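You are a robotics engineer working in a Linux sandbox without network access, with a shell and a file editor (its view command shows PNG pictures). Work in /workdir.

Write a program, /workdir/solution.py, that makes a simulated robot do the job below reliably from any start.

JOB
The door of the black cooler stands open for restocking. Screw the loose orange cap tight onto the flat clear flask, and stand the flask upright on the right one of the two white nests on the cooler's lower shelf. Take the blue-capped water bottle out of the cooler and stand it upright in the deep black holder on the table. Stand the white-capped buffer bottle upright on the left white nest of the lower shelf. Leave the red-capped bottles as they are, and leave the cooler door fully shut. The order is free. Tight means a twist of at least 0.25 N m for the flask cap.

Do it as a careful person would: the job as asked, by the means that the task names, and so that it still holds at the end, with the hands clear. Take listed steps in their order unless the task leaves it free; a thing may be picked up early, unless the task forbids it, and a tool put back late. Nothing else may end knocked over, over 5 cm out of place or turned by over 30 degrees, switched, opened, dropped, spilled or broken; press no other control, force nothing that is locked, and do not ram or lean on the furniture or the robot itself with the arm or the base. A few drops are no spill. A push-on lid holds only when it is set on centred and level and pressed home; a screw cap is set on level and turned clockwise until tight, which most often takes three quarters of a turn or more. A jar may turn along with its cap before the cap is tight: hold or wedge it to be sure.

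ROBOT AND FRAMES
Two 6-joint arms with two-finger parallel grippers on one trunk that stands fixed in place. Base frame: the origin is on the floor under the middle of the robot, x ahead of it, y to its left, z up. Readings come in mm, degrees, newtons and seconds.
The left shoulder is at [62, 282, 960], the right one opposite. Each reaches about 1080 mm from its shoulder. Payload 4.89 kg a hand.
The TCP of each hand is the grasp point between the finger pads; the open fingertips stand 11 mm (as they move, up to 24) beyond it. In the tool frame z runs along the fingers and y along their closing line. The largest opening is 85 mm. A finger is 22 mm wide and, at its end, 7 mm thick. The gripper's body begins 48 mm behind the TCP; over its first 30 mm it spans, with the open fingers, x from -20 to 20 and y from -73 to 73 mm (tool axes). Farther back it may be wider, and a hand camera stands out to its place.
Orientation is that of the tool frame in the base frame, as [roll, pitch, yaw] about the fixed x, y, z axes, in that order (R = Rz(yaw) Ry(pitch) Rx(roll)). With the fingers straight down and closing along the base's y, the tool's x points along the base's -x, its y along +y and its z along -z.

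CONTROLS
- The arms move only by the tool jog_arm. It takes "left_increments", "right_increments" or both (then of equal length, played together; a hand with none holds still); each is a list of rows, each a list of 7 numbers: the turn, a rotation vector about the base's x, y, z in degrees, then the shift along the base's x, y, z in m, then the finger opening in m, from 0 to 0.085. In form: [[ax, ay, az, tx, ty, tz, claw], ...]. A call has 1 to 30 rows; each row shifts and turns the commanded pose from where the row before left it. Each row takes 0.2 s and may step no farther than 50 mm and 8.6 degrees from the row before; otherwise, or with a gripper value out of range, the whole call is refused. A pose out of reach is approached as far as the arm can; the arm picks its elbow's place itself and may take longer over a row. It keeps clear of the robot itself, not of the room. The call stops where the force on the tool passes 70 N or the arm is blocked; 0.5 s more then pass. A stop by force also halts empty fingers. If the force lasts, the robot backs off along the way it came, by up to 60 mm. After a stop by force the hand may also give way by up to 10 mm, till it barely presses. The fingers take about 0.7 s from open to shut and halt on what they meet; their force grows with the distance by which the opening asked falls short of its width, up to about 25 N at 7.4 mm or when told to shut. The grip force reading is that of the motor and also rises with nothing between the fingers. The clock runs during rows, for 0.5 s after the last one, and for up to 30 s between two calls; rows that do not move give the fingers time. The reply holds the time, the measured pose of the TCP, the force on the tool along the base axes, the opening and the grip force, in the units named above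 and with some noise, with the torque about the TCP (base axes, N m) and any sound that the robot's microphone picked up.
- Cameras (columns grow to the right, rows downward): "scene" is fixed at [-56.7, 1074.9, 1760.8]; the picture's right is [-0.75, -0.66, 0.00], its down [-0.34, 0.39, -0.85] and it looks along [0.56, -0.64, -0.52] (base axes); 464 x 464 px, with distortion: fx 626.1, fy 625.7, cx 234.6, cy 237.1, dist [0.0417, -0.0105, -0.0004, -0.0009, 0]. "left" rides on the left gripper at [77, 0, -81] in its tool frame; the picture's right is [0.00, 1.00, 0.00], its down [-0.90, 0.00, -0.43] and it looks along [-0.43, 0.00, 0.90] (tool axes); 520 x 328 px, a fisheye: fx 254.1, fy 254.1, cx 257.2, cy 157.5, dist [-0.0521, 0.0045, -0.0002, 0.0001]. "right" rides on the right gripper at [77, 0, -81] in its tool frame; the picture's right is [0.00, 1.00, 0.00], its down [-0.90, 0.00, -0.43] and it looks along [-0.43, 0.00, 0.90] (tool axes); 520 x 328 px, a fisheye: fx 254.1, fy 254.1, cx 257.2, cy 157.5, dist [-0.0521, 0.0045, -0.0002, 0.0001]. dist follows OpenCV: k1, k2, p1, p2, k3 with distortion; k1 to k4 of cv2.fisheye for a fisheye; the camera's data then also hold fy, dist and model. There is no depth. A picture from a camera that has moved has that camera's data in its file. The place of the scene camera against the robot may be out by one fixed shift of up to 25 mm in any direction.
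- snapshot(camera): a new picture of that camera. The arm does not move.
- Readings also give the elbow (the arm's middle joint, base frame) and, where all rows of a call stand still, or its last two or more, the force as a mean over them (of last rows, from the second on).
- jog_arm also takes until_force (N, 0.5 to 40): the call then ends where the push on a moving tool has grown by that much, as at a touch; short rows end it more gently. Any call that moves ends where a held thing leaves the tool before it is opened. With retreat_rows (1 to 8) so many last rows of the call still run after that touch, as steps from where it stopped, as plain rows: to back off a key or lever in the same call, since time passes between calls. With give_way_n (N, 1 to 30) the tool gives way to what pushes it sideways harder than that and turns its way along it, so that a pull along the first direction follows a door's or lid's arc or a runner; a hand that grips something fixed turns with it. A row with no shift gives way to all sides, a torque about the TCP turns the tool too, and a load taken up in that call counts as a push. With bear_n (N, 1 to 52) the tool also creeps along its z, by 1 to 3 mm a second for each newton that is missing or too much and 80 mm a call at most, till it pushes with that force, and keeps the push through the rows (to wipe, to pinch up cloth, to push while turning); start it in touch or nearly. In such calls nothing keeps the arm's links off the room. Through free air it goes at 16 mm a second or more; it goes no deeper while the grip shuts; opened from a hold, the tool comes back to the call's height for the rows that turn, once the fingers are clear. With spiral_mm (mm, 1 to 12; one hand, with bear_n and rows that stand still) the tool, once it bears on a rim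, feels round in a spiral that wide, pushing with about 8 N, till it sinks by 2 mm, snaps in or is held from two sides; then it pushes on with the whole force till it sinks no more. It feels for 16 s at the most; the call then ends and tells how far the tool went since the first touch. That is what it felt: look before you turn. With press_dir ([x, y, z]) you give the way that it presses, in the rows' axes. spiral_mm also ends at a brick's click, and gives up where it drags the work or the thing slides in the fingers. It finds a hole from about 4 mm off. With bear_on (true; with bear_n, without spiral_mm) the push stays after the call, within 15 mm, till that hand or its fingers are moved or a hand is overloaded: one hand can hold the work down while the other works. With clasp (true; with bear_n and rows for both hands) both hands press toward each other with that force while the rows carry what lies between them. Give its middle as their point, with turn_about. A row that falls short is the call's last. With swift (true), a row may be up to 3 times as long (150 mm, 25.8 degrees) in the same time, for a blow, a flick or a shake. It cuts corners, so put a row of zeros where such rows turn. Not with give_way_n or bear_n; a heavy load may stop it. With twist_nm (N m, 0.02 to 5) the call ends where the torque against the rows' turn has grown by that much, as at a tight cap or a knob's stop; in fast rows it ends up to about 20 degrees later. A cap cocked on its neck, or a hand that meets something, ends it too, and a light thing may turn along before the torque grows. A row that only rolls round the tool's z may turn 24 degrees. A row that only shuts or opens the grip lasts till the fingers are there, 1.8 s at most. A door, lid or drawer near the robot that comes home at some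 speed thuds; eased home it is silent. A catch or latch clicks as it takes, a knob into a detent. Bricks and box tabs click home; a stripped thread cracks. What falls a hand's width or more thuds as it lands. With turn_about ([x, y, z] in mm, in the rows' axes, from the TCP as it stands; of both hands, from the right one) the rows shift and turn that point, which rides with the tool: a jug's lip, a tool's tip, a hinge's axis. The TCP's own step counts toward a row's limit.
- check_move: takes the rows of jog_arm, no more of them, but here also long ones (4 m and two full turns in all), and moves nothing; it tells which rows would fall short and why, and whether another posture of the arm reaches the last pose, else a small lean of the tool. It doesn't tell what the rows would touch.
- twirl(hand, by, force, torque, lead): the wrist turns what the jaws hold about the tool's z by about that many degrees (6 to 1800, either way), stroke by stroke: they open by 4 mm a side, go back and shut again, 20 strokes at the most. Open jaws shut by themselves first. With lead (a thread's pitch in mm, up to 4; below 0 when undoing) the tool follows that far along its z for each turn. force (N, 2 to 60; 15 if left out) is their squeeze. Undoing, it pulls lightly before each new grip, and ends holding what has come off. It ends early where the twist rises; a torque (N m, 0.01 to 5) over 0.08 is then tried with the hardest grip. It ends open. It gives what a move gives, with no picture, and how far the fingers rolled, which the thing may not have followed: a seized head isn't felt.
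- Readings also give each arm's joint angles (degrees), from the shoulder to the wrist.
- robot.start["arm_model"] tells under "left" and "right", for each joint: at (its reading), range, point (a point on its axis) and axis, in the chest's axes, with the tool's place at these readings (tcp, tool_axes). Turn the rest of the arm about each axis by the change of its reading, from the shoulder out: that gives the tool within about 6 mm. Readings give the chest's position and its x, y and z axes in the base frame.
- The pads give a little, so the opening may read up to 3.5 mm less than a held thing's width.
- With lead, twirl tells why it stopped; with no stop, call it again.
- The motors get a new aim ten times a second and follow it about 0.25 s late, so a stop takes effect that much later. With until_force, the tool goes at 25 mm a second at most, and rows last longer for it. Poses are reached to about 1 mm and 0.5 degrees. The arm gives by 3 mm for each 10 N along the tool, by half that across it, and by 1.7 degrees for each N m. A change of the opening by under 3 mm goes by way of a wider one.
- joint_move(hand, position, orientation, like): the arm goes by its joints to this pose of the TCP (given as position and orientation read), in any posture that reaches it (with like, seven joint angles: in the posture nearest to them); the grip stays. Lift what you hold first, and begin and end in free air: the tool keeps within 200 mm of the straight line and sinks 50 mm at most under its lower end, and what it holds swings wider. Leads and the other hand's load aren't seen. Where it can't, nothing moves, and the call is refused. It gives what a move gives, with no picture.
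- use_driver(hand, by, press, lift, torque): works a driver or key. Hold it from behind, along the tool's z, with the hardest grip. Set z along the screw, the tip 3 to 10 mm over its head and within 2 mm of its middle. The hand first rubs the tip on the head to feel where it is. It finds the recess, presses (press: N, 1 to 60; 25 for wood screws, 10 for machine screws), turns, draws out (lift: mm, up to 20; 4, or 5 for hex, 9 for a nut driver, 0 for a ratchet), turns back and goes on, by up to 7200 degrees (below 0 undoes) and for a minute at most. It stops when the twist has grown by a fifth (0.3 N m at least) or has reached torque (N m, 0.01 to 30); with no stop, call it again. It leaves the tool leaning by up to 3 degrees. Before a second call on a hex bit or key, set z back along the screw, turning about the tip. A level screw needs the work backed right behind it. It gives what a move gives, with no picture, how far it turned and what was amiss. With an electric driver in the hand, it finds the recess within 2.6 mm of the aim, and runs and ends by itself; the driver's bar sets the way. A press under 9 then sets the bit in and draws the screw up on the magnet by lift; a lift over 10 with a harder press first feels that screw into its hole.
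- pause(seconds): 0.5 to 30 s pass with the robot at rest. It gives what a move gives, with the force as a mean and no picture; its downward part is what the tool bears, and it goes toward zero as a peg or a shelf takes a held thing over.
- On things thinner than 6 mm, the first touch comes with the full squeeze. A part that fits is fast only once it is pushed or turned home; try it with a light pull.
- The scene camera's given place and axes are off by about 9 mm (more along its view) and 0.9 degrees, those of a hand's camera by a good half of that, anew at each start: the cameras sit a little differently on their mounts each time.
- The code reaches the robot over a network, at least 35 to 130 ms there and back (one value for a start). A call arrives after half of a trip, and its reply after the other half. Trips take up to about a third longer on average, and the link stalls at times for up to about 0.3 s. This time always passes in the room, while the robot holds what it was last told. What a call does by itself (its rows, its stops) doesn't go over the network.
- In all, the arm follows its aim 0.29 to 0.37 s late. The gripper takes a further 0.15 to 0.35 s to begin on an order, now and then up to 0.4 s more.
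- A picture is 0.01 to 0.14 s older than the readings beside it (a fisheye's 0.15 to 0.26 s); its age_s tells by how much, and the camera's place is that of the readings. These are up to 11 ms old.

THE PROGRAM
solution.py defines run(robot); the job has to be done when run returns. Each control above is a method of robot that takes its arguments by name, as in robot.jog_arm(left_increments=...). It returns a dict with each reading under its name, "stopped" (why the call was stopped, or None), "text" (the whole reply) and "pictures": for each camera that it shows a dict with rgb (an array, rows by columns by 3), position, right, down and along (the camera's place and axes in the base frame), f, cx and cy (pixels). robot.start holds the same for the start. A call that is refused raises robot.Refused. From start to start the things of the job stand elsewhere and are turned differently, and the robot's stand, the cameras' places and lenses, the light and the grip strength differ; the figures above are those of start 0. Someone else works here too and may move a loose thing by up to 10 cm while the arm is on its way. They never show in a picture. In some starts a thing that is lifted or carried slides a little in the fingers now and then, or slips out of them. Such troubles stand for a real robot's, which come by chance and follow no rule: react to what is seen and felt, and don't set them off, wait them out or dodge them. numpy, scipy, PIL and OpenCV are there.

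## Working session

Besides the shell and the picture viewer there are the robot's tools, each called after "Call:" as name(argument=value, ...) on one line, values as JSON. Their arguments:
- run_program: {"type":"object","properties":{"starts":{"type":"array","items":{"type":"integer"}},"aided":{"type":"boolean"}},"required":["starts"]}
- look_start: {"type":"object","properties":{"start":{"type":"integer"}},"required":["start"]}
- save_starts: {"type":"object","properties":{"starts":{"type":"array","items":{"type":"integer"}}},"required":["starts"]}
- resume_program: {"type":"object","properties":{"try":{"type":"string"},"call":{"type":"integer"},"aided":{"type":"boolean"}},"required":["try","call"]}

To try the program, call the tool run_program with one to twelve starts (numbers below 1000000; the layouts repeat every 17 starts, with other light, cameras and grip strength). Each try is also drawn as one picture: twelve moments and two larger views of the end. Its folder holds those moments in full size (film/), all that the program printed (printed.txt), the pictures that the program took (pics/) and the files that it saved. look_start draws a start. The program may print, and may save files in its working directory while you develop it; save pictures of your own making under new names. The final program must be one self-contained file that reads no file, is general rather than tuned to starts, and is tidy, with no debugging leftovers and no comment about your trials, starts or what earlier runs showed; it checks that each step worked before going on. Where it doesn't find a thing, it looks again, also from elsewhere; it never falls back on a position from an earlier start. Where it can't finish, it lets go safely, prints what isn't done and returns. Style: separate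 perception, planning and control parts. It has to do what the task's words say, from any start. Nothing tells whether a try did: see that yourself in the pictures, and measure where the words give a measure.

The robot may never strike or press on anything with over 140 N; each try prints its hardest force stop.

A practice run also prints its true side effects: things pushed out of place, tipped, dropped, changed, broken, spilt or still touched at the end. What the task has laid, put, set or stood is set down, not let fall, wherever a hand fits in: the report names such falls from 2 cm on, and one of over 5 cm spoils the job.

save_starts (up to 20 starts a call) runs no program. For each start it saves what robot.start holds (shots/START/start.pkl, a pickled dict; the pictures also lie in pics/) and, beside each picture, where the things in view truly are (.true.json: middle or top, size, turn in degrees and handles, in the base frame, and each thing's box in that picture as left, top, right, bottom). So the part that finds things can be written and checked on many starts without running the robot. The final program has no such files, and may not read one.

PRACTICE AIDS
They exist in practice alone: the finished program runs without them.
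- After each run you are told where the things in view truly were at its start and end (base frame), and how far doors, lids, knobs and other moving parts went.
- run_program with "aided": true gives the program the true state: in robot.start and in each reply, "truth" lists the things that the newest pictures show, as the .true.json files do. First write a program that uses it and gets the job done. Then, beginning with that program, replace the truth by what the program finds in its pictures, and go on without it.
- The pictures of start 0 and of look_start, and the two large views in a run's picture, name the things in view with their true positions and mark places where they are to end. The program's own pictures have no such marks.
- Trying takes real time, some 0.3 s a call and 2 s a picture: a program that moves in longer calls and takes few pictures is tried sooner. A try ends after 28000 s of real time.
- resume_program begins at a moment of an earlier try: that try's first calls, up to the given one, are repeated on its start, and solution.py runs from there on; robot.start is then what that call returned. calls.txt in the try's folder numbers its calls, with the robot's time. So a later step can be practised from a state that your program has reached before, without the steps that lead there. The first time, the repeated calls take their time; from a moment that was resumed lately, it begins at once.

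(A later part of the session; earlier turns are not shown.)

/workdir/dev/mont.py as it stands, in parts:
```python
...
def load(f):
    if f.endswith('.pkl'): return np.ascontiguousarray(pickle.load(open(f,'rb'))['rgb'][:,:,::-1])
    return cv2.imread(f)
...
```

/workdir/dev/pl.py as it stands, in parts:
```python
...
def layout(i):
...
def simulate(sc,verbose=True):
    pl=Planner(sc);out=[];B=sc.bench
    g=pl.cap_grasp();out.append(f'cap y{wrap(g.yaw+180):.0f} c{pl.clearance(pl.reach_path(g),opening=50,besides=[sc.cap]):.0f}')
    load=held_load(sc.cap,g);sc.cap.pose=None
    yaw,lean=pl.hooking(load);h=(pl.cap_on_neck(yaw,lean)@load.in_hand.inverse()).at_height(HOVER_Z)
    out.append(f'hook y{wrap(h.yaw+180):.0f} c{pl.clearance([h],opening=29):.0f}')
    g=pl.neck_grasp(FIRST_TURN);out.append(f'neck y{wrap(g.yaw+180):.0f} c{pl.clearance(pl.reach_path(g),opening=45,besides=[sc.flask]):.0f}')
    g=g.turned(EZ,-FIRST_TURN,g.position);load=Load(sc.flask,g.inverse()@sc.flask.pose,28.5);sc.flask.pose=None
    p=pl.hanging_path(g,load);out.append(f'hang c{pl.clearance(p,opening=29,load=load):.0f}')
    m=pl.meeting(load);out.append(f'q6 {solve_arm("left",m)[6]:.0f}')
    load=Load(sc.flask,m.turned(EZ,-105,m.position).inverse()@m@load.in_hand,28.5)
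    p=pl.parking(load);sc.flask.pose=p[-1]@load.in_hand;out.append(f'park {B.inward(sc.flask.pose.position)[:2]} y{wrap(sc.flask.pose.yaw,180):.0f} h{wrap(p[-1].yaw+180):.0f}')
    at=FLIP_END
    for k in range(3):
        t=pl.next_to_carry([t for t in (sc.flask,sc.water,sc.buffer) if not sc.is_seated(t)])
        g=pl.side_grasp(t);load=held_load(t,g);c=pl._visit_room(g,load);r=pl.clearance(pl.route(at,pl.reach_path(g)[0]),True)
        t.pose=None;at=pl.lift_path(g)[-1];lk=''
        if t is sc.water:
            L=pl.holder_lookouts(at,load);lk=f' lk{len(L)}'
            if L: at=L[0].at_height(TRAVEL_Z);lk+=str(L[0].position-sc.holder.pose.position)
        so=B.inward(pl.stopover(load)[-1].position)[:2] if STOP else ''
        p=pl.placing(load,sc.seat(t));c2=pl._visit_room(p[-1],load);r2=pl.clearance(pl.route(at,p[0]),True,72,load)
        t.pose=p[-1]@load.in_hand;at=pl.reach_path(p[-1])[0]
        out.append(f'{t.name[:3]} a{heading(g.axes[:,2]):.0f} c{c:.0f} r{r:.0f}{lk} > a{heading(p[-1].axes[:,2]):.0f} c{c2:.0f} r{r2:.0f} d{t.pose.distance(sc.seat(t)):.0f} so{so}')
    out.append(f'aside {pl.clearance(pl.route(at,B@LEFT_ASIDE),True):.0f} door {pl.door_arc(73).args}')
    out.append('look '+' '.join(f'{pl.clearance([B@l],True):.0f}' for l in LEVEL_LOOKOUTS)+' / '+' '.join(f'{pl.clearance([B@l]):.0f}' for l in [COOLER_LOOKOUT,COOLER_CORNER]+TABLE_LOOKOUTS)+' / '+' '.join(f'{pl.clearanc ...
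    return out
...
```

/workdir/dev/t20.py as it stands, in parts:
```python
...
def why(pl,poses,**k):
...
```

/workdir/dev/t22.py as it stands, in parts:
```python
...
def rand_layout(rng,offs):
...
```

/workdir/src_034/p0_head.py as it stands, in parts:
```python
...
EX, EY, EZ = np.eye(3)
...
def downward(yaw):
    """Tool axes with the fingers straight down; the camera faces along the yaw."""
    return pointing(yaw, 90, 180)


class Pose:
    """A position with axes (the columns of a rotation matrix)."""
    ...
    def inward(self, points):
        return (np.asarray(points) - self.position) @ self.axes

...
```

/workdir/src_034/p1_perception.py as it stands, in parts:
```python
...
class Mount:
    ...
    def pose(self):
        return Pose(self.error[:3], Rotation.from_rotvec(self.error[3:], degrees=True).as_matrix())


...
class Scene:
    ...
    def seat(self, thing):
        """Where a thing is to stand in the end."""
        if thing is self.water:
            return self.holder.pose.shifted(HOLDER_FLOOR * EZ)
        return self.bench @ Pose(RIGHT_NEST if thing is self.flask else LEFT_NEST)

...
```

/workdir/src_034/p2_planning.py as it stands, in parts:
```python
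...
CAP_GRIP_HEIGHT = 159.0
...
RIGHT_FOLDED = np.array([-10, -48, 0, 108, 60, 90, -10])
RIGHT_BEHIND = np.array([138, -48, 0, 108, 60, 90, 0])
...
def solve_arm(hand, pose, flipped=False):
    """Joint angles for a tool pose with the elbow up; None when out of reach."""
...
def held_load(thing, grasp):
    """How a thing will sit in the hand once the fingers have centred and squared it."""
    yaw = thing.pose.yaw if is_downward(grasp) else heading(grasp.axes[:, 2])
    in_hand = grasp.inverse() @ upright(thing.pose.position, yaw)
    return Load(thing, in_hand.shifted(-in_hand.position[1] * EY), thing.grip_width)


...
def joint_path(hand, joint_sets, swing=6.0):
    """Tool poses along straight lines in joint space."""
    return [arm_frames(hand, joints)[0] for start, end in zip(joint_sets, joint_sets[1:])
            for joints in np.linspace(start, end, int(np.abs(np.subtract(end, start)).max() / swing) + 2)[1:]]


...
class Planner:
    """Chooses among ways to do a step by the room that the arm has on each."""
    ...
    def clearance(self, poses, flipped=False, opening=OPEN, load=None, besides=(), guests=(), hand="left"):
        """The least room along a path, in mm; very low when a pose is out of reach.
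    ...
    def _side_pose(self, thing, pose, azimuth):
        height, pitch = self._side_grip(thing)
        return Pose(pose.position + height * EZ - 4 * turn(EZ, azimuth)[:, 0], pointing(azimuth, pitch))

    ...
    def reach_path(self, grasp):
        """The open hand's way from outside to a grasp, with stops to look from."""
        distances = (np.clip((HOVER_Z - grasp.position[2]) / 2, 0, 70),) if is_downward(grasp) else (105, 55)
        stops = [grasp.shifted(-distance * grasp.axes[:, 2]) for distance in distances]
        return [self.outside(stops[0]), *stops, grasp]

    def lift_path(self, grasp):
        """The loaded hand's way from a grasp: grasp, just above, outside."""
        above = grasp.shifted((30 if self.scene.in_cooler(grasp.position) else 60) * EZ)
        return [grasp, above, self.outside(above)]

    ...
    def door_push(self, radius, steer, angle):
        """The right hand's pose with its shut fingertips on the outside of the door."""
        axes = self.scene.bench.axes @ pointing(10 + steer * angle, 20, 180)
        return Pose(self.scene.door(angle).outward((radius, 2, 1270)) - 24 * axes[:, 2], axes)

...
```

```bash
cd /workdir/dev; cat t20.py; cat ed.py; grep -h LOW /tmp/a?.txt | cut -c1-420
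```

```text
from pl import *
def why(pl,poses,**k):
    sc=pl.scene;names=list(BENCH_BLOCKS)+['rob']*3+['door']*2+[t.name for t in sc.things if t.pose is not None and t not in k.get('besides',()) for b in t.blocks]
    B=pl._blocks(k.get('besides',()),True);orig=pl._blocks;res={}
    pl._blocks=lambda *a,**kk:[];res['self']=pl.clearance(poses,**k)
    if res['self']>-999:
        for n,b in zip(names,B):
            pl._blocks=lambda *a,**kk:[b];c=pl.clearance(poses,**k)
            if c<res['self']: res[n]=min(res.get(n,99),c)
    del pl._blocks
    return ' '.join(f'{n}:{c:.0f}' for n,c in sorted(res.items(),key=lambda x:x[1])[:3])
if __name__=='__main__':
    sc=layout(16);pl=Planner(sc);sc.cap.pose=None
    print([(t.name,t.pose.position) for t in sc.things if t.pose])
    for x,y in((700,520),(780,500),(860,480)):
        for yaw in range(-150,181,30):
            s=upright((x,y,800),yaw)
            print(x,y,yaw,' | '.join(why(pl,[cap_pinch(s,t)],opening=50).ljust(44) for t in(-41,41)))
def sub(f,a,b,n=1):
    f='/workdir/'+f;s=open(f).read(); assert s.count(a)>=1,(f,a); assert n==0 or s.count(a)==n,(f,a,s.count(a)); open(f,'w').write(s.replace(a,b))
def between(f,a,b,new):
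    f='/workdir/'+f;s=open(f).read(); i=s.index(a); j=s.index(b,i) if b else len(s); open(f,'w').write(s[:i]+new+s[j:])
P0,P1,P2,P3,P4='src/p0_head.py','src/p1_perception.py','src/p2_planning.py','src/p3_control.py','src/p4_job.py'
10 B[50.  0.] f[863. 424.]-57 b[733. 572.] h[730. 363.] w[788. -21.] LOW cap y-60 c2 | hook y33 c45 | neck y123 c52 | hang c42 | q6 44 | park [860. 440.] y0 h87 | fla a0 c14 r77 > a-9 c5 r19 d0 so | wat a-10 c32 r18 lk16[-189. -210.  150.] > a0 c40 r67 d0 so | buf a0 c45 r73 > a-6 c29 r45 d0 so | aside 77 door (548, 0.22) | look 82 76 91 44 / 89 92 81 40 83 92 / 92 90 90
19 B[  0. -50.] f[879. 397.]130 b[767. 626.] h[677. 446.] w[788. -21.] LOW cap y-90 c27 | hook y40 c45 | neck y130 c81 | hang c69 | q6 44 | park [860. 340.] y0 h-93 | fla a0 c27 r38 > a-12 c3 r30 d0 so | wat a-10 c30 r38 lk11[-189. -210.  150.] > a0 c40 r88 d0 so | buf a25 c14 r86 > a-3 c28 r14 d0 so | aside 68 door (548, 0.3) | look 84 76 88 41 / 89 92 72 35 80 88 / 92 90 90
35 B[0. 0.] f[881. 447.]-109 b[721. 597.] h[701. 364.] w[777.  -1.] LOW cap y-15 c-3 | hook y-19 c45 | neck y71 c92 | hang c70 | q6 44 | park [860. 490.] y15 h-78 | fla a15 c24 r77 > a-12 c18 r40 d0 so | wat a-10 c39 r39 lk16[-189. -210.  150.] > a0 c40 r72 d0 so | buf a0 c48 r48 > a-6 c26 r56 d0 so | aside 77 door (548, 0.3) | look 81 74 90 43 / 89 92 86 42 84 92 / 92 90 90
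41 B[50.  0.] f[842. 439.]128 b[675. 567.] h[724. 349.] w[823.  -9.] LOW cap y-75 c-0 | hook y39 c45 | neck y128 c89 | hang c48 | q6 44 | park [820. 440.] y0 h87 | fla a0 c17 r77 > a-12 c24 r41 d0 so | wat a0 c20 r40 lk15[-189. -210.  150.] > a0 c40 r58 d0 so | buf a0 c68 r81 > a-6 c29 r56 d0 so | aside 77 door (548, 0.22) | look 82 76 91 44 / 89 92 81 40 83 92 / 92 90 90
48 B[-50.   0.] f[847. 433.]-130 b[711. 617.] h[688. 418.] w[805.  -4.] LOW cap y-45 c-2 | hook y-40 c45 | neck y50 c92 | hang c92 | q6 44 | park [820. 340.] y0 h-93 | fla a0 c14 r44 > a-12 c18 r34 d0 so | wat a0 c28 r38 lk7[-189. -210.  150.] > a0 c40 r87 d0 so | buf a0 c28 r28 > a-3 c29 r46 d0 so | aside 69 door (525, 0.3) | look 78 71 89 41 / 89 92 91 45 86 92 / 92 90 77
49 B[0. 0.] f[869. 359.]38 b[766. 563.] h[679. 471.] w[838.  25.] LOW cap y135 c27 | hook y-52 c45 | neck y38 c48 | hang c48 | q6 44 | park [820. 340.] y0 h-93 | fla a0 c29 r44 > a-12 c21 r34 d0 so | wat a5 c6 r39 lk10[-189. -210.  150.] > a0 c40 r85 d0 so | buf a-15 c-1 r42 > a-6 c26 r-1 d0 so | aside 77 door (548, 0.3) | look 81 74 90 43 / 89 92 86 42 84 92 / 92 90 90
56 B[50.  0.] f[856. 437.]130 b[801. 671.] h[699. 403.] w[773. -20.] LOW cap y-60 c6 | hook y41 c45 | neck y130 c66 | hang c58 | q6 44 | park [860. 540.] y15 h-78 | fla a15 c27 r77 > a-9 c3 r19 d0 so | wat a-10 c34 r18 lk14[-189. -210.  150.] > a0 c40 r89 d0 so | buf a45 c22 r79 > a-6 c29 r23 d0 so | aside 77 door (548, 0.22) | look 82 76 91 44 / 89 92 81 40 83 92 / 92 90 90
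11 B[ 0. 50.] f[846. 405.]145 b[791. 652.] h[659. 476.] w[813. -21.] LOW cap y-90 c27 | hook y55 c45 | neck y145 c82 | hang c50 | q6 44 | park [860. 390.] y15 h-78 | fla a15 c31 r44 > a-9 c17 r19 d0 so | wat a-5 c25 r18 lk6[-189. -210.  150.] > a0 c40 r82 d0 so | buf a25 c-2 r72 > a-9 c27 r-1 d0 so | aside 76 door (548, 0.3) | look 78 72 91 44 / 89 92 92 51 90 92 / 92 90 90
34 B[50.  0.] f[831. 433.]-107 b[780. 628.] h[703. 431.] w[822.  19.] LOW cap y-90 c-2 | hook y-17 c45 | neck y73 c92 | hang c71 | q6 44 | park [860. 340.] y0 h-93 | fla a0 c22 r38 > a-12 c24 r30 d0 so | wat a5 c21 r40 lk13[-189. -210.  150.] > a0 c40 r88 d0 so | buf a30 c23 r86 > a-6 c29 r23 d0 so | aside 77 door (548, 0.22) | look 82 76 91 44 / 89 92 81 40 83 92 / 92 90 90
35 B[0. 0.] f[892. 349.]-121 b[796. 573.] h[672. 450.] w[838.  17.] LOW cap y90 c12 | hook y-31 c40 | neck y59 c27 | hang c40 | q6 44 | park [860. 340.] y0 h-93 | fla a0 c28 r38 > a-12 c21 r30 d0 so | wat a5 c5 r39 lk10[-189. -210.  150.] > a0 c40 r86 d0 so | buf a5 c-2 r83 > a-6 c26 r-2 d0 so | aside 77 door (548, 0.3) | look 81 74 90 43 / 89 92 86 42 84 92 / 92 90 90
38 B[0. 0.] f[854. 450.]23 b[670. 552.] h[680. 441.] w[772. -23.] LOW cap y-60 c11 | hook y-66 c45 | neck y23 c92 | hang c29 | q6 44 | park [820. 340.] y0 h-93 | fla a0 c18 r44 > a-9 c1 r18 d0 so | wat a-10 c31 r17 lk10[-189. -210.  150.] > a30 c25 r82 d0 so | buf a-10 c20 r32 > a-6 c26 r56 d0 so | aside 77 door (548, 0.3) | look 81 74 90 43 / 89 92 86 42 84 92 / 92 90 90
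41 B[-50.   0.] f[857. 428.]-119 b[770. 657.] h[717. 441.] w[801. -23.] LOW cap y-45 c-0 | hook y-29 c45 | neck y61 c92 | hang c92 | q6 44 | park [860. 340.] y0 h-93 | fla a0 c19 r38 > a-9 c9 r17 d0 so | wat a-5 c24 r16 lk10[-189. -210.  150.] > a0 c40 r86 d0 so | buf a35 c21 r83 > a-3 c29 r21 d0 so | aside 69 door (525, 0.3) | look 78 71 89 41 / 89 92 91 45 86 92 / 92 90 77
45 B[-50. -50.] f[852. 379.]-59 b[794. 627.] h[725. 421.] w[835.   1.] LOW cap y-105 c31 | hook y31 c45 | neck y121 c56 | hang c71 | q6 44 | park [740. 540.] y0 h87 | fla a0 c21 r77 > a-12 c14 r37 d0 so | wat a0 c0 r37 lk13[-189. -210.  150.] > a0 c40 r89 d0 so | buf a30 c21 r88 > a-3 c27 r21 d0 so | aside 60 door (548, 0.3) | look 82 73 86 40 / 89 92 76 37 81 89 / 92 90 90
58 B[  0. -50.] f[885. 368.]124 b[790. 667.] h[685. 466.] w[792.   5.] LOW cap y-15 c32 | hook y34 c45 | neck y124 c48 | hang c51 | q6 44 | park [820. 340.] y0 h-93 | fla a0 c26 r44 > a-12 c17 r34 d0 so | wat a-5 c27 r38 lk10[-189. -210.  150.] > a0 c40 r87 d0 so | buf a35 c-1 r74 > a-3 c28 r-1 d0 so | aside 68 door (548, 0.3) | look 84 76 88 41 / 89 92 72 35 80 88 / 92 90 90
```

View /workdir/runs/035_start43/film.png

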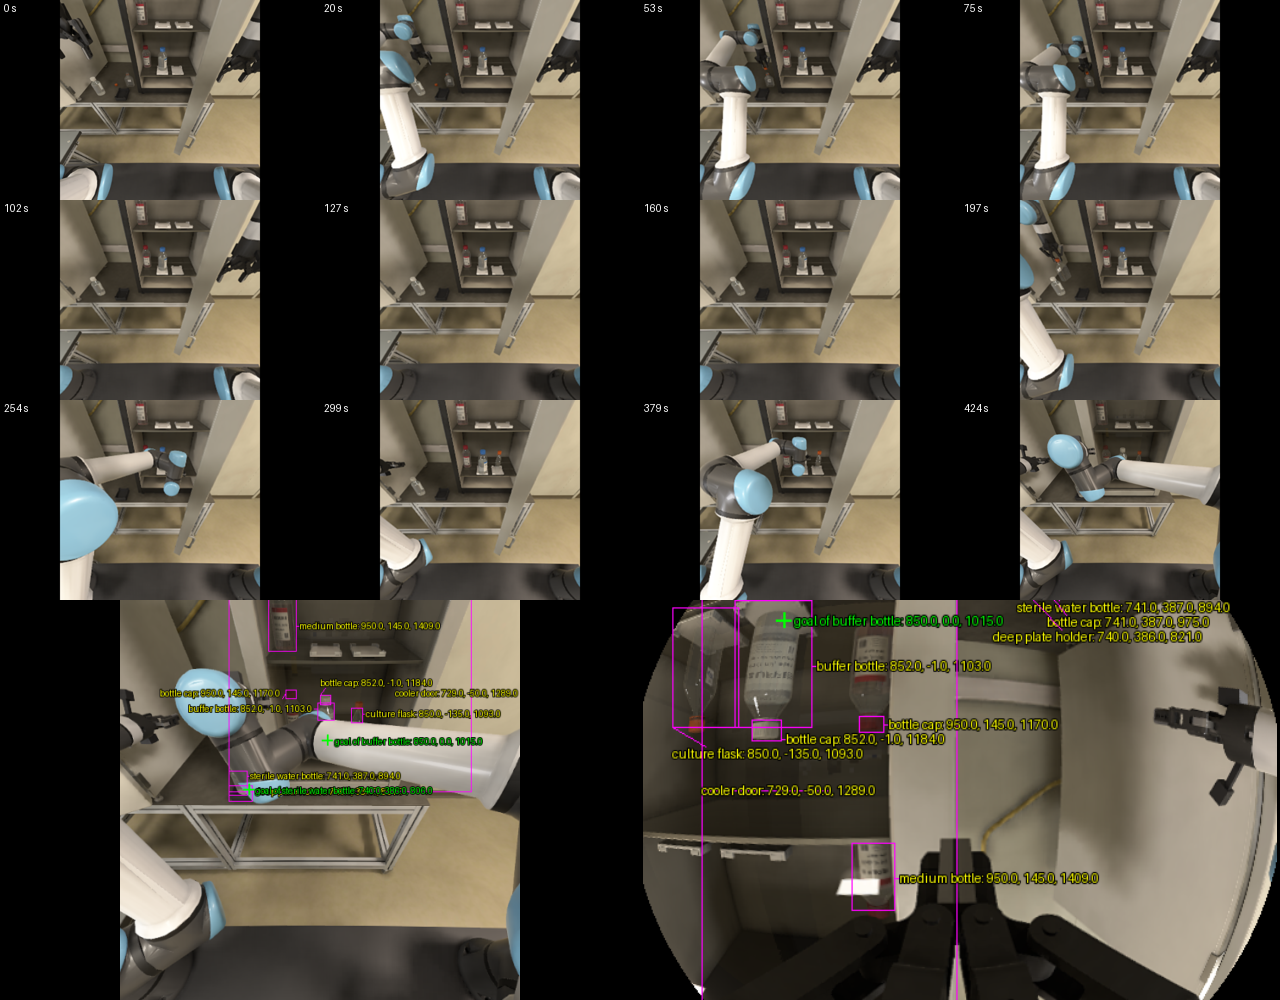

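```bash
cd /workdir/dev; cat > t23.py <<'E'
from t22 import *
exec(open('t20.py').read().split('\n',1)[1].split("if __name__")[0])
def gen(seed,k):
    rng=np.random.default_rng(seed);offs=[(x,y) for x in(-50,0,50) for y in (-50,0,50)]
    for i in range(k+1): sc=rand_layout(rng,offs)
    return sc
def jt(p,fl=False):
    j=solve_arm('left',p,fl);return None if j is None else np.round(j).astype(int)
if __name__=='__main__':
  for s,k in [(1,16),(1,17),(1,30),(1,38),(1,40),(2,8),(2,24),(2,46)]:
    sc=gen(s,k);pl=Planner(sc);pos=sc.flask.pose.position+CAP_GRIP_HEIGHT*EZ;sc.cap.pose=None
    print('neck',s,k,sc.bench.position,sc.bench.inward(pos),'%.0f'%sc.flask.pose.yaw)
    for yaw in range(-180,180,30): print('   ',yaw,why(pl,[Pose(pos,downward(yaw))],opening=46,besides=[sc.flask]),jt(Pose(pos,downward(yaw))))
E
python3 t23.py
```

```text
neck 1 16 [-50.   0.   0.] [894. 342. 959.] 176
    -180 self:-1000 [ -4  43   0  57 100  90 176]
    -150 cooler left:33 self:63 [  -4   43    0   57  100   90 -154]
    -120 cooler left:33 self:92 [  -4   43    0   57  100   90 -124]
    -90 cooler left:33 self:92 [ -4  43   0  57 100  90 -94]
    -60 cooler left:33 self:92 [ -4  43   0  57 100  90 -64]
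    -30 cooler left:33 lower shelf:86 self:92 [ -4  43   0  57 100  90 -34]
    0 cooler left:33 lower shelf:79 red bottle:87 [ -4  43   0  57 100  90  -4]
    30 cooler left:33 lower shelf:86 self:92 [ -4  43   0  57 100  90  26]
    60 cooler left:19 lower shelf:66 red bottle:67 [ -4  43   0  57 100  90  56]
    90 cooler left:8 lower shelf:56 red bottle:56 [ -4  43   0  57 100  90  86]
    120 cooler left:19 lower shelf:66 red bottle:67 [ -4  43   0  57 100  90 116]
    150 cooler left:33 lower shelf:86 self:87 [ -4  43   0  57 100  90 146]
neck 1 17 [  0. -50.   0.] [891. 317. 959.] -71
    -180 self:-1000 [   1   54    0   38   92   90 -179]
    -150 cooler left:18 lower shelf:61 red bottle:69 [   1   54    0   38   92   90 -149]
    -120 cooler left:18 lower shelf:80 cooler base:81 [   1   54    0   38   92   90 -119]
    -90 cooler left:18 red bottle:88 self:92 [  1  54   0  38  92  90 -89]
    -60 cooler left:18 lower shelf:80 cooler base:81 [  1  54   0  38  92  90 -59]
    -30 cooler left:18 lower shelf:61 red bottle:69 [  1  54   0  38  92  90 -29]
    0 cooler left:14 lower shelf:55 red bottle:62 [ 1 54  0 38 92 90  1]
    30 cooler left:18 lower shelf:61 red bottle:69 [ 1 54  0 38 92 90 31]
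    60 cooler left:-6 red bottle:43 lower shelf:43 [ 1 54  0 38 92 90 61]
    90 cooler left:-17 red bottle:31 lower shelf:34 [ 1 54  0 38 92 90 91]
    120 cooler left:-6 red bottle:42 lower shelf:43 [  1  54   0  38  92  90 121]
    150 cooler left:18 lower shelf:61 red bottle:69 [  1  54   0  38  92  90 151]
neck 1 30 [  0. -50.   0.] [814. 448. 959.] -179
    -180 self:-1000 [ -9  38   0  66 104  90 171]
    -150 self:49 [  -9   38    0   66  104   90 -159]
    -120 buffer bottle:73 self:92 [  -9   38    0   66  104   90 -129]
    -90 buffer bottle:87 self:92 [ -9  38   0  66 104  90 -99]
    -60 buffer bottle:68 self:92 [ -9  38   0  66 104  90 -69]
    -30 buffer bottle:67 self:92 [ -9  38   0  66 104  90 -39]
    0 buffer bottle:89 self:92 [ -9  38   0  66 104  90  -9]
    30 buffer bottle:74 self:92 [ -9  38   0  66 104  90  21]
    60 buffer bottle:73 self:92 [ -9  38   0  66 104  90  51]
    90 buffer bottle:87 self:92 [ -9  38   0  66 104  90  81]
    120 self:92 [ -9  38   0  66 104  90 111]
    150 self:92 [ -9  38   0  66 104  90 141]
neck 1 38 [0. 0. 0.] [887. 322. 959.] 65
    -180 self:-1000 [ -2  51   0  43  94  90 178]
    -150 cooler left:15 lower shelf:66 self:68 [  -2   51    0   43   94   90 -152]
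    -120 cooler left:15 lower shelf:84 cooler base:85 [  -2   51    0   43   94   90 -122]
    -90 cooler left:15 red bottle:87 self:92 [ -2  51   0  43  94  90 -92]
    -60 cooler left:15 lower shelf:84 cooler base:85 [ -2  51   0  43  94  90 -62]
    -30 cooler left:15 lower shelf:66 red bottle:73 [ -2  51   0  43  94  90 -32]
    0 cooler left:15 lower shelf:59 red bottle:67 [-2 51  0 43 94 90 -2]
    30 cooler left:15 lower shelf:66 red bottle:73 [-2 51  0 43 94 90 28]
    60 cooler left:-2 lower shelf:47 red bottle:48 [-2 51  0 43 94 90 58]
    90 cooler left:-12 red bottle:36 lower shelf:38 [-2 51  0 43 94 90 88]
    120 cooler left:-2 red bottle:46 lower shelf:47 [ -2  51   0  43  94  90 118]
    150 cooler left:15 lower shelf:66 red bottle:73 [ -2  51   0  43  94  90 148]
neck 1 40 [50.  0.  0.] [820. 329. 959.] -38
    -180 self:-1000 [ -3  48   0  49  97  90 177]
    -150 cooler left:22 self:66 [  -3   48    0   49   97   90 -153]
    -120 cooler left:22 cooler base:91 lower shelf:91 [  -3   48    0   49   97   90 -123]
    -90 cooler left:22 self:92 [ -3  48   0  49  97  90 -93]
    -60 cooler left:22 cooler base:91 lower shelf:91 [ -3  48   0  49  97  90 -63]
    -30 cooler left:22 lower shelf:73 cooler base:82 [ -3  48   0  49  97  90 -33]
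    0 cooler left:22 lower shelf:66 cooler base:80 [-3 48  0 49 97 90 -3]
    30 cooler left:22 lower shelf:73 red bottle:82 [-3 48  0 49 97 90 27]
    60 cooler left:6 lower shelf:54 red bottle:90 [-3 48  0 49 97 90 57]
    90 cooler left:-5 lower shelf:44 red bottle:56 [-3 48  0 49 97 90 87]
    120 cooler left:6 lower shelf:54 red bottle:54 [ -3  48   0  49  97  90 117]
    150 cooler left:22 lower shelf:73 cooler base:82 [ -3  48   0  49  97  90 147]
neck 2 8 [-50.  50.   0.] [801. 355. 959.] -176
    -180 self:15 [-10  29   0  80 109  90 170]
    -150 cooler left:36 self:45 [ -10   29    0   80  109   90 -160]
    -120 cooler left:36 self:92 [ -10   29    0   80  109   90 -130]
    -90 cooler left:36 self:92 [ -10   29    0   80  109   90 -100]
    -60 cooler left:36 self:92 [-10  29   0  80 109  90 -70]
    -30 cooler left:36 self:92 [-10  29   0  80 109  90 -40]
    0 cooler left:36 self:92 [-10  29   0  80 109  90 -10]
    30 cooler left:36 self:92 [-10  29   0  80 109  90  20]
    60 cooler left:32 lower shelf:78 self:92 [-10  29   0  80 109  90  50]
    90 cooler left:21 lower shelf:68 red bottle:88 [-10  29   0  80 109  90  80]
    120 cooler left:32 lower shelf:78 red bottle:82 [-10  29   0  80 109  90 110]
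    150 cooler left:36 self:92 [-10  29   0  80 109  90 140]
neck 2 24 [ 0. 50.  0.] [830. 323. 959.] 92
    -180 self:-1000 [ -6  41   0  61 102  90 174]
    -150 cooler left:9 self:56 [  -6   41    0   61  102   90 -156]
    -120 cooler left:9 lower shelf:85 cooler base:86 [  -6   41    0   61  102   90 -126]
    -90 cooler left:9 self:92 [ -6  41   0  61 102  90 -96]
    -60 cooler left:9 lower shelf:85 cooler base:86 [ -6  41   0  61 102  90 -66]
    -30 cooler left:9 lower shelf:67 cooler base:77 [ -6  41   0  61 102  90 -36]
    0 cooler left:9 lower shelf:60 red bottle:73 [ -6  41   0  61 102  90  -6]
    30 cooler left:9 lower shelf:67 red bottle:75 [ -6  41   0  61 102  90  24]
    60 cooler left:-1 lower shelf:48 red bottle:78 [ -6  41   0  61 102  90  54]
    90 cooler left:-11 lower shelf:39 red bottle:45 [ -6  41   0  61 102  90  84]
    120 cooler left:-1 red bottle:47 lower shelf:48 [ -6  41   0  61 102  90 114]
    150 cooler left:9 lower shelf:67 red bottle:77 [ -6  41   0  61 102  90 144]
neck 2 46 [-50.  50.   0.] [857. 316. 959.] 96
    -180 self:-1000 [ -6  37   0  67 104  90 174]
    -150 cooler left:3 self:57 [  -6   37    0   67  104   90 -156]
    -120 cooler left:3 lower shelf:78 cooler base:80 [  -6   37    0   67  104   90 -126]
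    -90 cooler left:3 red bottle:91 upper shelf:91 [ -6  37   0  67 104  90 -96]
    -60 cooler left:3 lower shelf:78 cooler base:80 [ -6  37   0  67 104  90 -66]
    -30 cooler left:3 lower shelf:60 cooler base:72 [ -6  37   0  67 104  90 -36]
    0 cooler left:3 lower shelf:53 red bottle:61 [ -6  37   0  67 104  90  -6]
    30 cooler left:3 lower shelf:60 red bottle:67 [ -6  37   0  67 104  90  24]
    60 cooler left:-7 lower shelf:42 red bottle:55 [ -6  37   0  67 104  90  54]
    90 cooler left:-18 red bottle:30 lower shelf:33 [ -6  37   0  67 104  90  84]
    120 cooler left:-7 red bottle:41 lower shelf:42 [ -6  37   0  67 104  90 114]
    150 cooler left:3 lower shelf:60 red bottle:70 [ -6  37   0  67 104  90 144]
```

```bash
cd /workdir/dev; sed -i 's/    g=pl.neck_grasp(FIRST_TURN);/    sc.flask.top=SEATED_TOP;g=pl.neck_grasp(FIRST_TURN);/; s/opening=50,besides=\[sc.cap\]/opening=46,besides=[sc.cap]/' pl.py; (timeout 570 python3 t22.py 1 60 > /tmp/a1.txt &  timeout 570 python3 t22.py 2 60 > /tmp/a2.txt; wait); grep -H FAIL /tmp/a?.txt; tail -n1 /tmp/a?.txt | cut -c1-100
```

```text
/tmp/a1.txt:7 B[50.  0.] f[859. 318.]62 b[800. 657.] h[721. 427.] w[787.  13.] FAIL there is no clear way to set the cap on the flask
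/tmp/a1.txt:8 B[50.  0.] f[883. 323.]117 b[665. 596.] h[679. 432.] w[783.  -5.] FAIL there is no clear way to set the cap on the flask
/tmp/a1.txt:15 B[ 50. -50.] f[839. 346.]123 b[705. 677.] h[702. 433.] w[807. -10.] FAIL there is no clear way to push the door shut
/tmp/a1.txt:21 B[50. 50.] f[895. 336.]4 b[661. 642.] h[676. 346.] w[773. -16.] FAIL there is no clear way to set the cap on the flask
/tmp/a1.txt:22 B[ 50. -50.] f[854. 376.]165 b[807. 653.] h[705. 456.] w[836. -24.] FAIL there is no clear way to push the door shut
/tmp/a1.txt:27 B[ 50. -50.] f[881. 421.]150 b[756. 639.] h[667. 329.] w[775.  23.] FAIL there is no clear way to set the cap on the flask
/tmp/a1.txt:33 B[50.  0.] f[878. 353.]149 b[728. 586.] h[668. 400.] w[796.   6.] FAIL there is no clear way to set the cap on the flask
/tmp/a1.txt:34 B[ 50. -50.] f[835. 388.]-26 b[657. 675.] h[707. 454.] w[795.  22.] FAIL there is no clear way to push the door shut
/tmp/a1.txt:50 B[50.  0.] f[883. 441.]145 b[764. 636.] h[709. 414.] w[825.   0.] FAIL there is no clear way to lift the flask
/tmp/a1.txt:52 B[ 50. -50.] f[813. 386.]15 b[724. 573.] h[688. 460.] w[797.   0.] FAIL there is no clear way to push the door shut
/tmp/a2.txt:8 B[-50.  50.] f[801. 355.]-176 b[784. 560.] h[659. 477.] w[801.  -9.] FAIL there is no clear way to pick up the buffer bottle
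/tmp/a2.txt:16 B[50.  0.] f[895. 336.]6 b[757. 612.] h[724. 439.] w[832. -19.] FAIL there is no clear way to set the cap on the flask
/tmp/a2.txt:17 B[ 50. -50.] f[820. 324.]119 b[808. 547.] h[714. 438.] w[834. -11.] FAIL there is no clear way to pick up the buffer bottle
/tmp/a2.txt:19 B[ 50. -50.] f[847. 363.]-111 b[720. 570.] h[715. 420.] w[790.  24.] FAIL there is no clear way to push the door shut
/tmp/a2.txt:21 B[  0. -50.] f[860. 449.]167 b[813. 578.] h[700. 393.] w[786. -22.] FAIL there is no clear way to pick up the cap
/tmp/a2.txt:49 B[50. 50.] f[887. 319.]-15 b[701. 659.] h[707. 406.] w[781.   9.] FAIL there is no clear way to set the cap on the flask
/tmp/a2.txt:53 B[-50.   0.] f[876. 365.]-129 b[805. 614.] h[660. 476.] w[817.  -3.] FAIL there is no clear way to pick up the buffer bottle
/tmp/a2.txt:54 B[50.  0.] f[869. 328.]158 b[770. 641.] h[713. 459.] w[803.  16.] FAIL there is no clear way to set the cap on the flask
/tmp/a2.txt:57 B[ 50. -50.] f[877. 329.]-164 b[777. 636.] h[726. 372.] w[805.  14.] FAIL there is no clear way to set the cap on the flask
==> /tmp/a1.txt <==
done

==> /tmp/a2.txt <==
done
```

```bash
cd /workdir/dev; cat > t24.py <<'E'
from t23 import *
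for s,k in [(2,8),(2,17),(2,53)]:
    sc=gen(s,k);pl=Planner(sc);sc.cap.pose=sc.flask.pose=None;sc.water.pose=sc.seat(sc.water);t=sc.buffer
    print(s,k,sc.bench.position)
    for az in range(-40,71,10):
        g=pl._side_pose(t,t.pose,az)
        print('   ',az,why(pl,pl.reach_path(g),flipped=True,besides=[t]).ljust(70),'|',why(pl,pl.lift_path(g),flipped=True,besides=[t],load=held_load(t,g)))
sc=gen(1,15);pl=Planner(sc)
for radius in (548,450,400):
  for steer in (0.3,0.15,0,0.45):
    print(radius,steer,[ (a,why(pl,[pl.door_push(radius,steer,a)],opening=0,hand='right')[:22]) for a in (75,60,40,20,2)])
E
python3 t24.py
```

```text
2 8 [-50.  50.   0.]
    -40 self:-1000                                                             | self:-1000
    -30 self:-1000                                                             | self:-1000
    -20 self:-1000                                                             | incubator door:-26 water bottle:13 incubator:24
    -10 water bottle:-5 incubator door:4 black holder:39                       | incubator door:4 water bottle:7 black holder:39
    0 water bottle:-27 incubator door:21 black holder:32                     | water bottle:5 incubator door:21 black holder:32
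    10 water bottle:-46 black holder:26 incubator door:42                     | water bottle:-18 black holder:26 incubator door:42
    20 water bottle:-55 black holder:24 table:66                              | water bottle:-41 black holder:24 table:66
    30 water bottle:-63 black holder:24 table:66                              | water bottle:-63 black holder:24 table:66
    40 water bottle:-57 black holder:24 table:66                              | water bottle:-57 black holder:24 table:66
    50 water bottle:-51 black holder:24 self:57                               | water bottle:-35 black holder:24 table:66
    60 water bottle:-40 cooler left:17 self:23                                | water bottle:-33 black holder:24 self:45
    70 cooler left:-45 water bottle:-27 lower shelf:-13                       | water bottle:-27 self:16
2 17 [ 50. -50.   0.]
    -40 self:-1000                                                             | incubator door:-85 incubator:-74 self:24
    -30 incubator door:-78 incubator:-32 self:29                               | incubator door:-78 incubator:-32 water bottle:40
    -20 incubator door:-61 incubator:-4 water bottle:26                        | incubator door:-61 incubator:-4 water bottle:26
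    -10 incubator door:-51 incubator:8 water bottle:14                         | incubator door:-51 incubator:8 water bottle:14
    0 incubator door:-16 water bottle:-1 incubator:28                        | incubator door:-16 water bottle:5 incubator:28
    10 water bottle:-17 incubator door:19 black holder:36                     | water bottle:0 incubator door:19 black holder:36
    20 water bottle:-39 black holder:28 incubator door:58                     | water bottle:-7 black holder:28 incubator door:58
    30 water bottle:-48 black holder:24 table:66                              | water bottle:-31 black holder:24 table:66
    40 water bottle:-54 black holder:24 self:60                               | water bottle:-54 black holder:24 table:66
    50 water bottle:-70 black holder:24 self:28                               | water bottle:-68 black holder:24 self:46
    60 water bottle:-53 cooler left:-12 self:-2                               | water bottle:-50 self:17
    70 self:-1000                                                             | water bottle:-30 self:-8
2 53 [-50.   0.   0.]
    -40 self:-1000                                                             | self:-1000
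    -30 self:-1000                                                             | incubator door:-76 incubator:-74 self:13
    -20 incubator door:-67 incubator:-28 self:13                               | incubator door:-67 incubator:-28 self:46
    -10 incubator door:-37 incubator:12 self:49                                | incubator door:-37 incubator:12 black holder:58
    0 incubator door:-22 water bottle:29 incubator:37                        | incubator door:-22 incubator:37 black holder:51
    10 incubator door:-17 water bottle:2 incubator:40                         | incubator door:-17 water bottle:33 incubator:40
    20 water bottle:-27 incubator door:8 black holder:35                      | water bottle:3 incubator door:8 black holder:35
    30 water bottle:-37 black holder:29 incubator door:37                     | water bottle:-30 black holder:29 incubator door:37
    40 water bottle:-61 black holder:27 table:66                              | water bottle:-60 black holder:27 table:66
    50 water bottle:-54 black holder:25 self:58                               | water bottle:-52 black holder:25 table:66
    60 water bottle:-39 self:24                                               | water bottle:-21 black holder:27 self:45
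    70 water bottle:-20 cooler left:-16 self:-5                               | water bottle:-8 self:16
548 0.3 [(75, 'self:-1000'), (60, 'door:-21 self:81'), (40, 'door:-57 rob:49 self:7'), (20, 'door:-58 self:78'), (2, 'door:-47 cooler left:5')]
548 0.15 [(75, 'self:-1000'), (60, 'door:-20 self:64'), (40, 'door:-78 rob:41 self:6'), (20, 'door:-49 self:75'), (2, 'door:-46 cooler left:5')]
548 0 [(75, 'self:40'), (60, 'door:-17 self:51'), (40, 'door:-67 rob:37 self:6'), (20, 'door:-49 self:71'), (2, 'door:-45 cooler left:5')]
548 0.45 [(75, 'self:-1000'), (60, 'door:-23 self:85'), (40, 'door:-35 rob:63 self:8'), (20, 'door:-54 self:81'), (2, 'door:-48 cooler left:4')]
450 0.3 [(75, 'self:-1000'), (60, 'door:-30 self:84'), (40, 'door:-45 self:88'), (20, 'door:-49 self:85'), (2, 'door:-55 upper shelf:7')]
450 0.15 [(75, 'self:-1000'), (60, 'door:-39 self:88'), (40, 'door:-29 self:82'), (20, 'door:-60 self:82'), (2, 'door:-56 upper shelf:7')]
450 0 [(75, 'self:-1000'), (60, 'door:-39 self:77'), (40, 'door:-39 self:75'), (20, 'door:-51 self:79'), (2, 'door:-57 upper shelf:7')]
450 0.45 [(75, 'self:-1000'), (60, 'self:-1000'), (40, 'door:-56 self:91'), (20, 'door:-54 self:87'), (2, 'door:-54 upper shelf:7')]
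400 0.3 [(75, 'self:-1000'), (60, 'door:-26 self:81'), (40, 'door:-50 self:91'), (20, 'door:-79 self:88'), (2, 'door:-53 upper shelf:7')]
400 0.15 [(75, 'self:-1000'), (60, 'door:-36 self:86'), (40, 'door:-50 self:88'), (20, 'door:-67 self:86'), (2, 'door:-52 upper shelf:7')]
400 0 [(75, 'self:-1000'), (60, 'door:-35 self:88'), (40, 'door:-52 self:81'), (20, 'door:-60 self:83'), (2, 'door:-51 upper shelf:7')]
400 0.45 [(75, 'self:-1000'), (60, 'self:-1000'), (40, 'door:-55 self:91'), (20, 'door:-75 self:90'), (2, 'door:-54 upper shelf:7')]
```

```bash
cd /workdir/dev; cat > t25.py <<'E'
from t23 import *
sc=layout(0);pl=Planner(sc);np.set_printoptions(precision=0)
def rc(poses,door=True,opening=0):
    o=pl._blocks;pl._blocks=lambda b,w,g=():o(b,door,g)
    c=pl.clearance(poses,opening=opening,hand='right');del pl._blocks;return c
for off in [(x,y) for x in(-100,-50,0,50,100) for y in (-100,-50,0,50,100)]:
    sc.bench=Pose((*off,0));row=[]
    for radius in (548,525,500,450):
        for steer in (0.3,0.22,0.15,0.07,0,-0.1):
            c=rc([pl.door_push(radius,steer,a) for a in np.linspace(75,2,15)],False)
            if c>0:
                j=solve_arm('right',pl.door_push(radius,steer,73))
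                a=rc(joint_path('right',[RIGHT_BEHIND,np.array([j[0],*RIGHT_BEHIND[1:]]),j]))
                row.append(f'{radius}/{steer}:{c:.0f},{a:.0f}')
    away=rc([Pose((485,-437,1230),downward(0)),Pose((300,-450,1230),downward(0))]+joint_path('right',[solve_arm('right',Pose((300,-450,1230),downward(0))),RIGHT_FOLDED,RIGHT_BEHIND]),opening=75)
    print(off,f'away {away:.0f}',' '.join(row[:9]))
E
python3 t25.py; python3 - <<'E'
import pickle
for i in range(17):
    d=pickle.load(open(f'/workdir/shots/{i}/start.pkl','rb'));print(i,d['left_position'],d['left_orientation'],d['right_position'],d['right_orientation'])
E
```

```text
(-100, -100) away -40 548/0.3:11,47 548/0.22:11,50 548/0.15:11,51 548/0.07:0,52 525/0.3:12,46 525/0.22:11,47 525/0.15:11,49 525/0.07:11,51 525/0:11,51
(-100, -50) away -2 525/0.3:11,33 525/0.22:8,38 500/0.3:11,30 500/0.22:11,32 500/0.15:11,37 500/0.07:10,43 450/0.3:28,48 450/0.22:21,36 450/0.15:16,32
(-100, 0) away 37 500/0.3:11,33 450/0.3:14,51 450/0.22:11,41 450/0.15:11,34 450/0.07:11,31 450/0:11,30
(-100, 50) away 61 450/0.3:11,53 450/0.22:11,44 450/0.15:7,36
(-100, 100) away 61 
(-50, -100) away -28 548/0.3:16,35 548/0.22:12,40 548/0.15:11,44 548/0.07:11,46 548/0:11,47 548/-0.1:5,50 525/0.3:26,30 525/0.22:20,33 525/0.15:15,36
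(-50, -50) away 14 548/0.3:11,31 548/0.22:11,30 548/0.15:10,33 525/0.3:12,36 525/0.22:11,32 525/0.15:11,30 525/0.07:11,32 525/0:6,37 500/0.3:20,54
(-50, 0) away 58 548/0.3:3,35 525/0.3:11,43 525/0.22:11,35 500/0.3:11,56 500/0.22:11,44 500/0.15:11,35 500/0.07:10,32 450/0.15:17,43 450/0.07:12,45
(-50, 50) away 61 500/0.3:11,56 500/0.22:6,46 450/0.3:14,51 450/0.22:12,49 450/0.15:12,49 450/0.07:11,45 450/0:11,37
(-50, 100) away 61 450/0.3:11,54 450/0.22:11,53 450/0.15:11,53 450/0.07:0,43
(0, -100) away -6 548/0.22:25,37 548/0.15:19,32 548/0.07:15,30 548/0:12,32 548/-0.1:11,38 525/0.15:33,47 525/0.07:25,35 525/0:18,32 525/-0.1:13,31
(0, -50) away 35 548/0.3:15,60 548/0.22:12,44 548/0.15:11,35 548/0.07:11,31 548/0:11,30 548/-0.1:2,34 525/0.22:19,51 525/0.15:15,49 525/0.07:11,36
(0, 0) away 61 548/0.3:11,58 548/0.22:11,47 548/0.15:11,37 548/0.07:2,33 525/0.3:13,59 525/0.22:11,57 525/0.15:11,47 525/0.07:11,37 525/0:10,33
(0, 50) away 61 548/0.3:11,57 525/0.3:11,63 525/0.22:11,55 525/0.15:10,47 500/0.3:12,59 500/0.22:11,57 500/0.15:11,55 500/0.07:11,45 500/0:7,37
(0, 100) away 61 525/0.3:7,63 500/0.3:11,62 500/0.22:11,61 500/0.15:6,53 450/0.3:21,55 450/0.22:13,53 450/0.15:11,52 450/0.07:11,51 450/0:11,45
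(50, -100) away 18 548/0:24,48 548/-0.1:16,34 525/-0.1:28,35
(50, -50) away 61 548/0.07:14,52 548/0:12,42 548/-0.1:11,33 525/0.07:25,45 525/0:18,45 525/-0.1:12,40 500/0:33,38 500/-0.1:22,36 450/-0.1:58,17
(50, 0) away 61 548/0.22:13,60 548/0.15:11,59 548/0.07:11,49 548/0:11,39 548/-0.1:10,33 525/0.15:16,54 525/0.07:12,54 525/0:11,49 525/-0.1:11,36
(50, 50) away 61 548/0.3:11,66 548/0.22:11,64 548/0.15:11,55 548/0.07:11,46 548/0:1,38 525/0.3:17,64 525/0.22:13,61 525/0.15:11,60 525/0.07:11,53
(50, 100) away 61 548/0.3:11,69 548/0.22:10,61 548/0.15:1,53 525/0.3:12,65 525/0.22:11,64 525/0.15:11,59 525/0.07:10,50 500/0.3:18,62 500/0.22:12,61
(100, -100) away 45 
(100, -50) away 61 548/0:26,48 548/-0.1:17,49 525/-0.1:30,41 500/-0.1:49,33 450/-0.1:73,26
(100, 0) away 61 548/0.15:26,60 548/0.07:17,57 548/0:14,56 548/-0.1:11,45 525/0.07:30,54 525/0:23,51 525/-0.1:15,50 500/0.07:49,54 500/0:39,48
(100, 50) away 61 548/0.3:28,68 548/0.22:20,66 548/0.15:13,64 548/0.07:12,60 548/0:11,52 548/-0.1:11,40 525/0.22:33,64 525/0.15:23,61 525/0.07:17,58
(100, 100) away 61 525/0.3:29,66 525/0.22:18,65 525/0.15:14,63 525/0.07:11,50 525/0:11,36 525/-0.1:11,15 500/0.3:47,63 500/0.22:33,62 500/0.15:25,60
0 [374.2, 291.5, 1293.3] [-180.0, 0.0, 180.0] [485.4, -437.2, 1229.5] [-179.9, 0.0, -180.0]
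1 [353.0, 316.8, 1329.6] [-180.0, 0.0, -180.0] [485.3, -437.4, 1229.7] [-180.0, 0.0, -180.0]
2 [433.8, 355.0, 1281.2] [-180.0, 0.0, -180.0] [485.2, -437.2, 1229.6] [180.0, 0.0, 180.0]
3 [462.3, 477.0, 1257.8] [179.9, 0.0, 180.0] [383.4, -281.8, 1229.5] [-180.0, 0.0, -180.0]
4 [371.3, 295.1, 1314.3] [180.0, 0.0, 180.0] [512.6, -281.8, 1229.4] [-180.0, 0.0, 180.0]
5 [373.9, 291.9, 1331.9] [-180.0, 0.0, 180.0] [485.3, -437.2, 1229.7] [-180.0, 0.0, 180.0]
6 [353.9, 315.7, 1333.3] [-180.0, 0.0, 180.0] [383.5, -282.1, 1229.5] [180.0, 0.0, -180.0]
7 [399.3, 393.5, 1290.5] [180.0, 0.0, 180.0] [383.4, -281.9, 1229.5] [180.0, 0.0, 180.0]
8 [444.4, 341.5, 1272.1] [180.0, 0.0, -180.0] [485.4, -437.5, 1229.6] [180.0, 0.0, -180.0]
9 [347.0, 323.5, 1315.1] [180.0, 0.0, 180.0] [383.3, -281.9, 1229.5] [-180.0, 0.0, 180.0]
10 [438.9, 348.4, 1252.0] [-180.0, 0.0, 180.0] [485.4, -437.1, 1229.6] [180.0, 0.0, 180.0]
11 [331.7, 339.2, 1343.6] [-180.0, 0.0, 180.0] [485.2, -437.4, 1229.4] [180.0, 0.0, 180.0]
12 [414.7, 377.1, 1294.9] [-180.0, 0.0, 180.0] [485.4, -437.3, 1229.4] [180.0, 0.0, 180.0]
13 [372.0, 294.4, 1315.5] [-180.0, 0.0, -180.0] [485.3, -437.4, 1229.7] [180.0, 0.0, -180.0]
14 [386.5, 274.8, 1312.0] [-180.0, 0.0, 180.0] [485.3, -437.2, 1229.7] [-180.0, 0.0, -180.0]
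15 [358.2, 311.0, 1314.3] [-180.0, 0.0, -180.0] [485.3, -437.1, 1229.5] [180.0, 0.0, 180.0]
16 [473.5, 464.3, 1244.9] [-180.0, 0.0, 180.0] [485.3, -437.3, 1229.5] [180.0, 0.0, 180.0]
```

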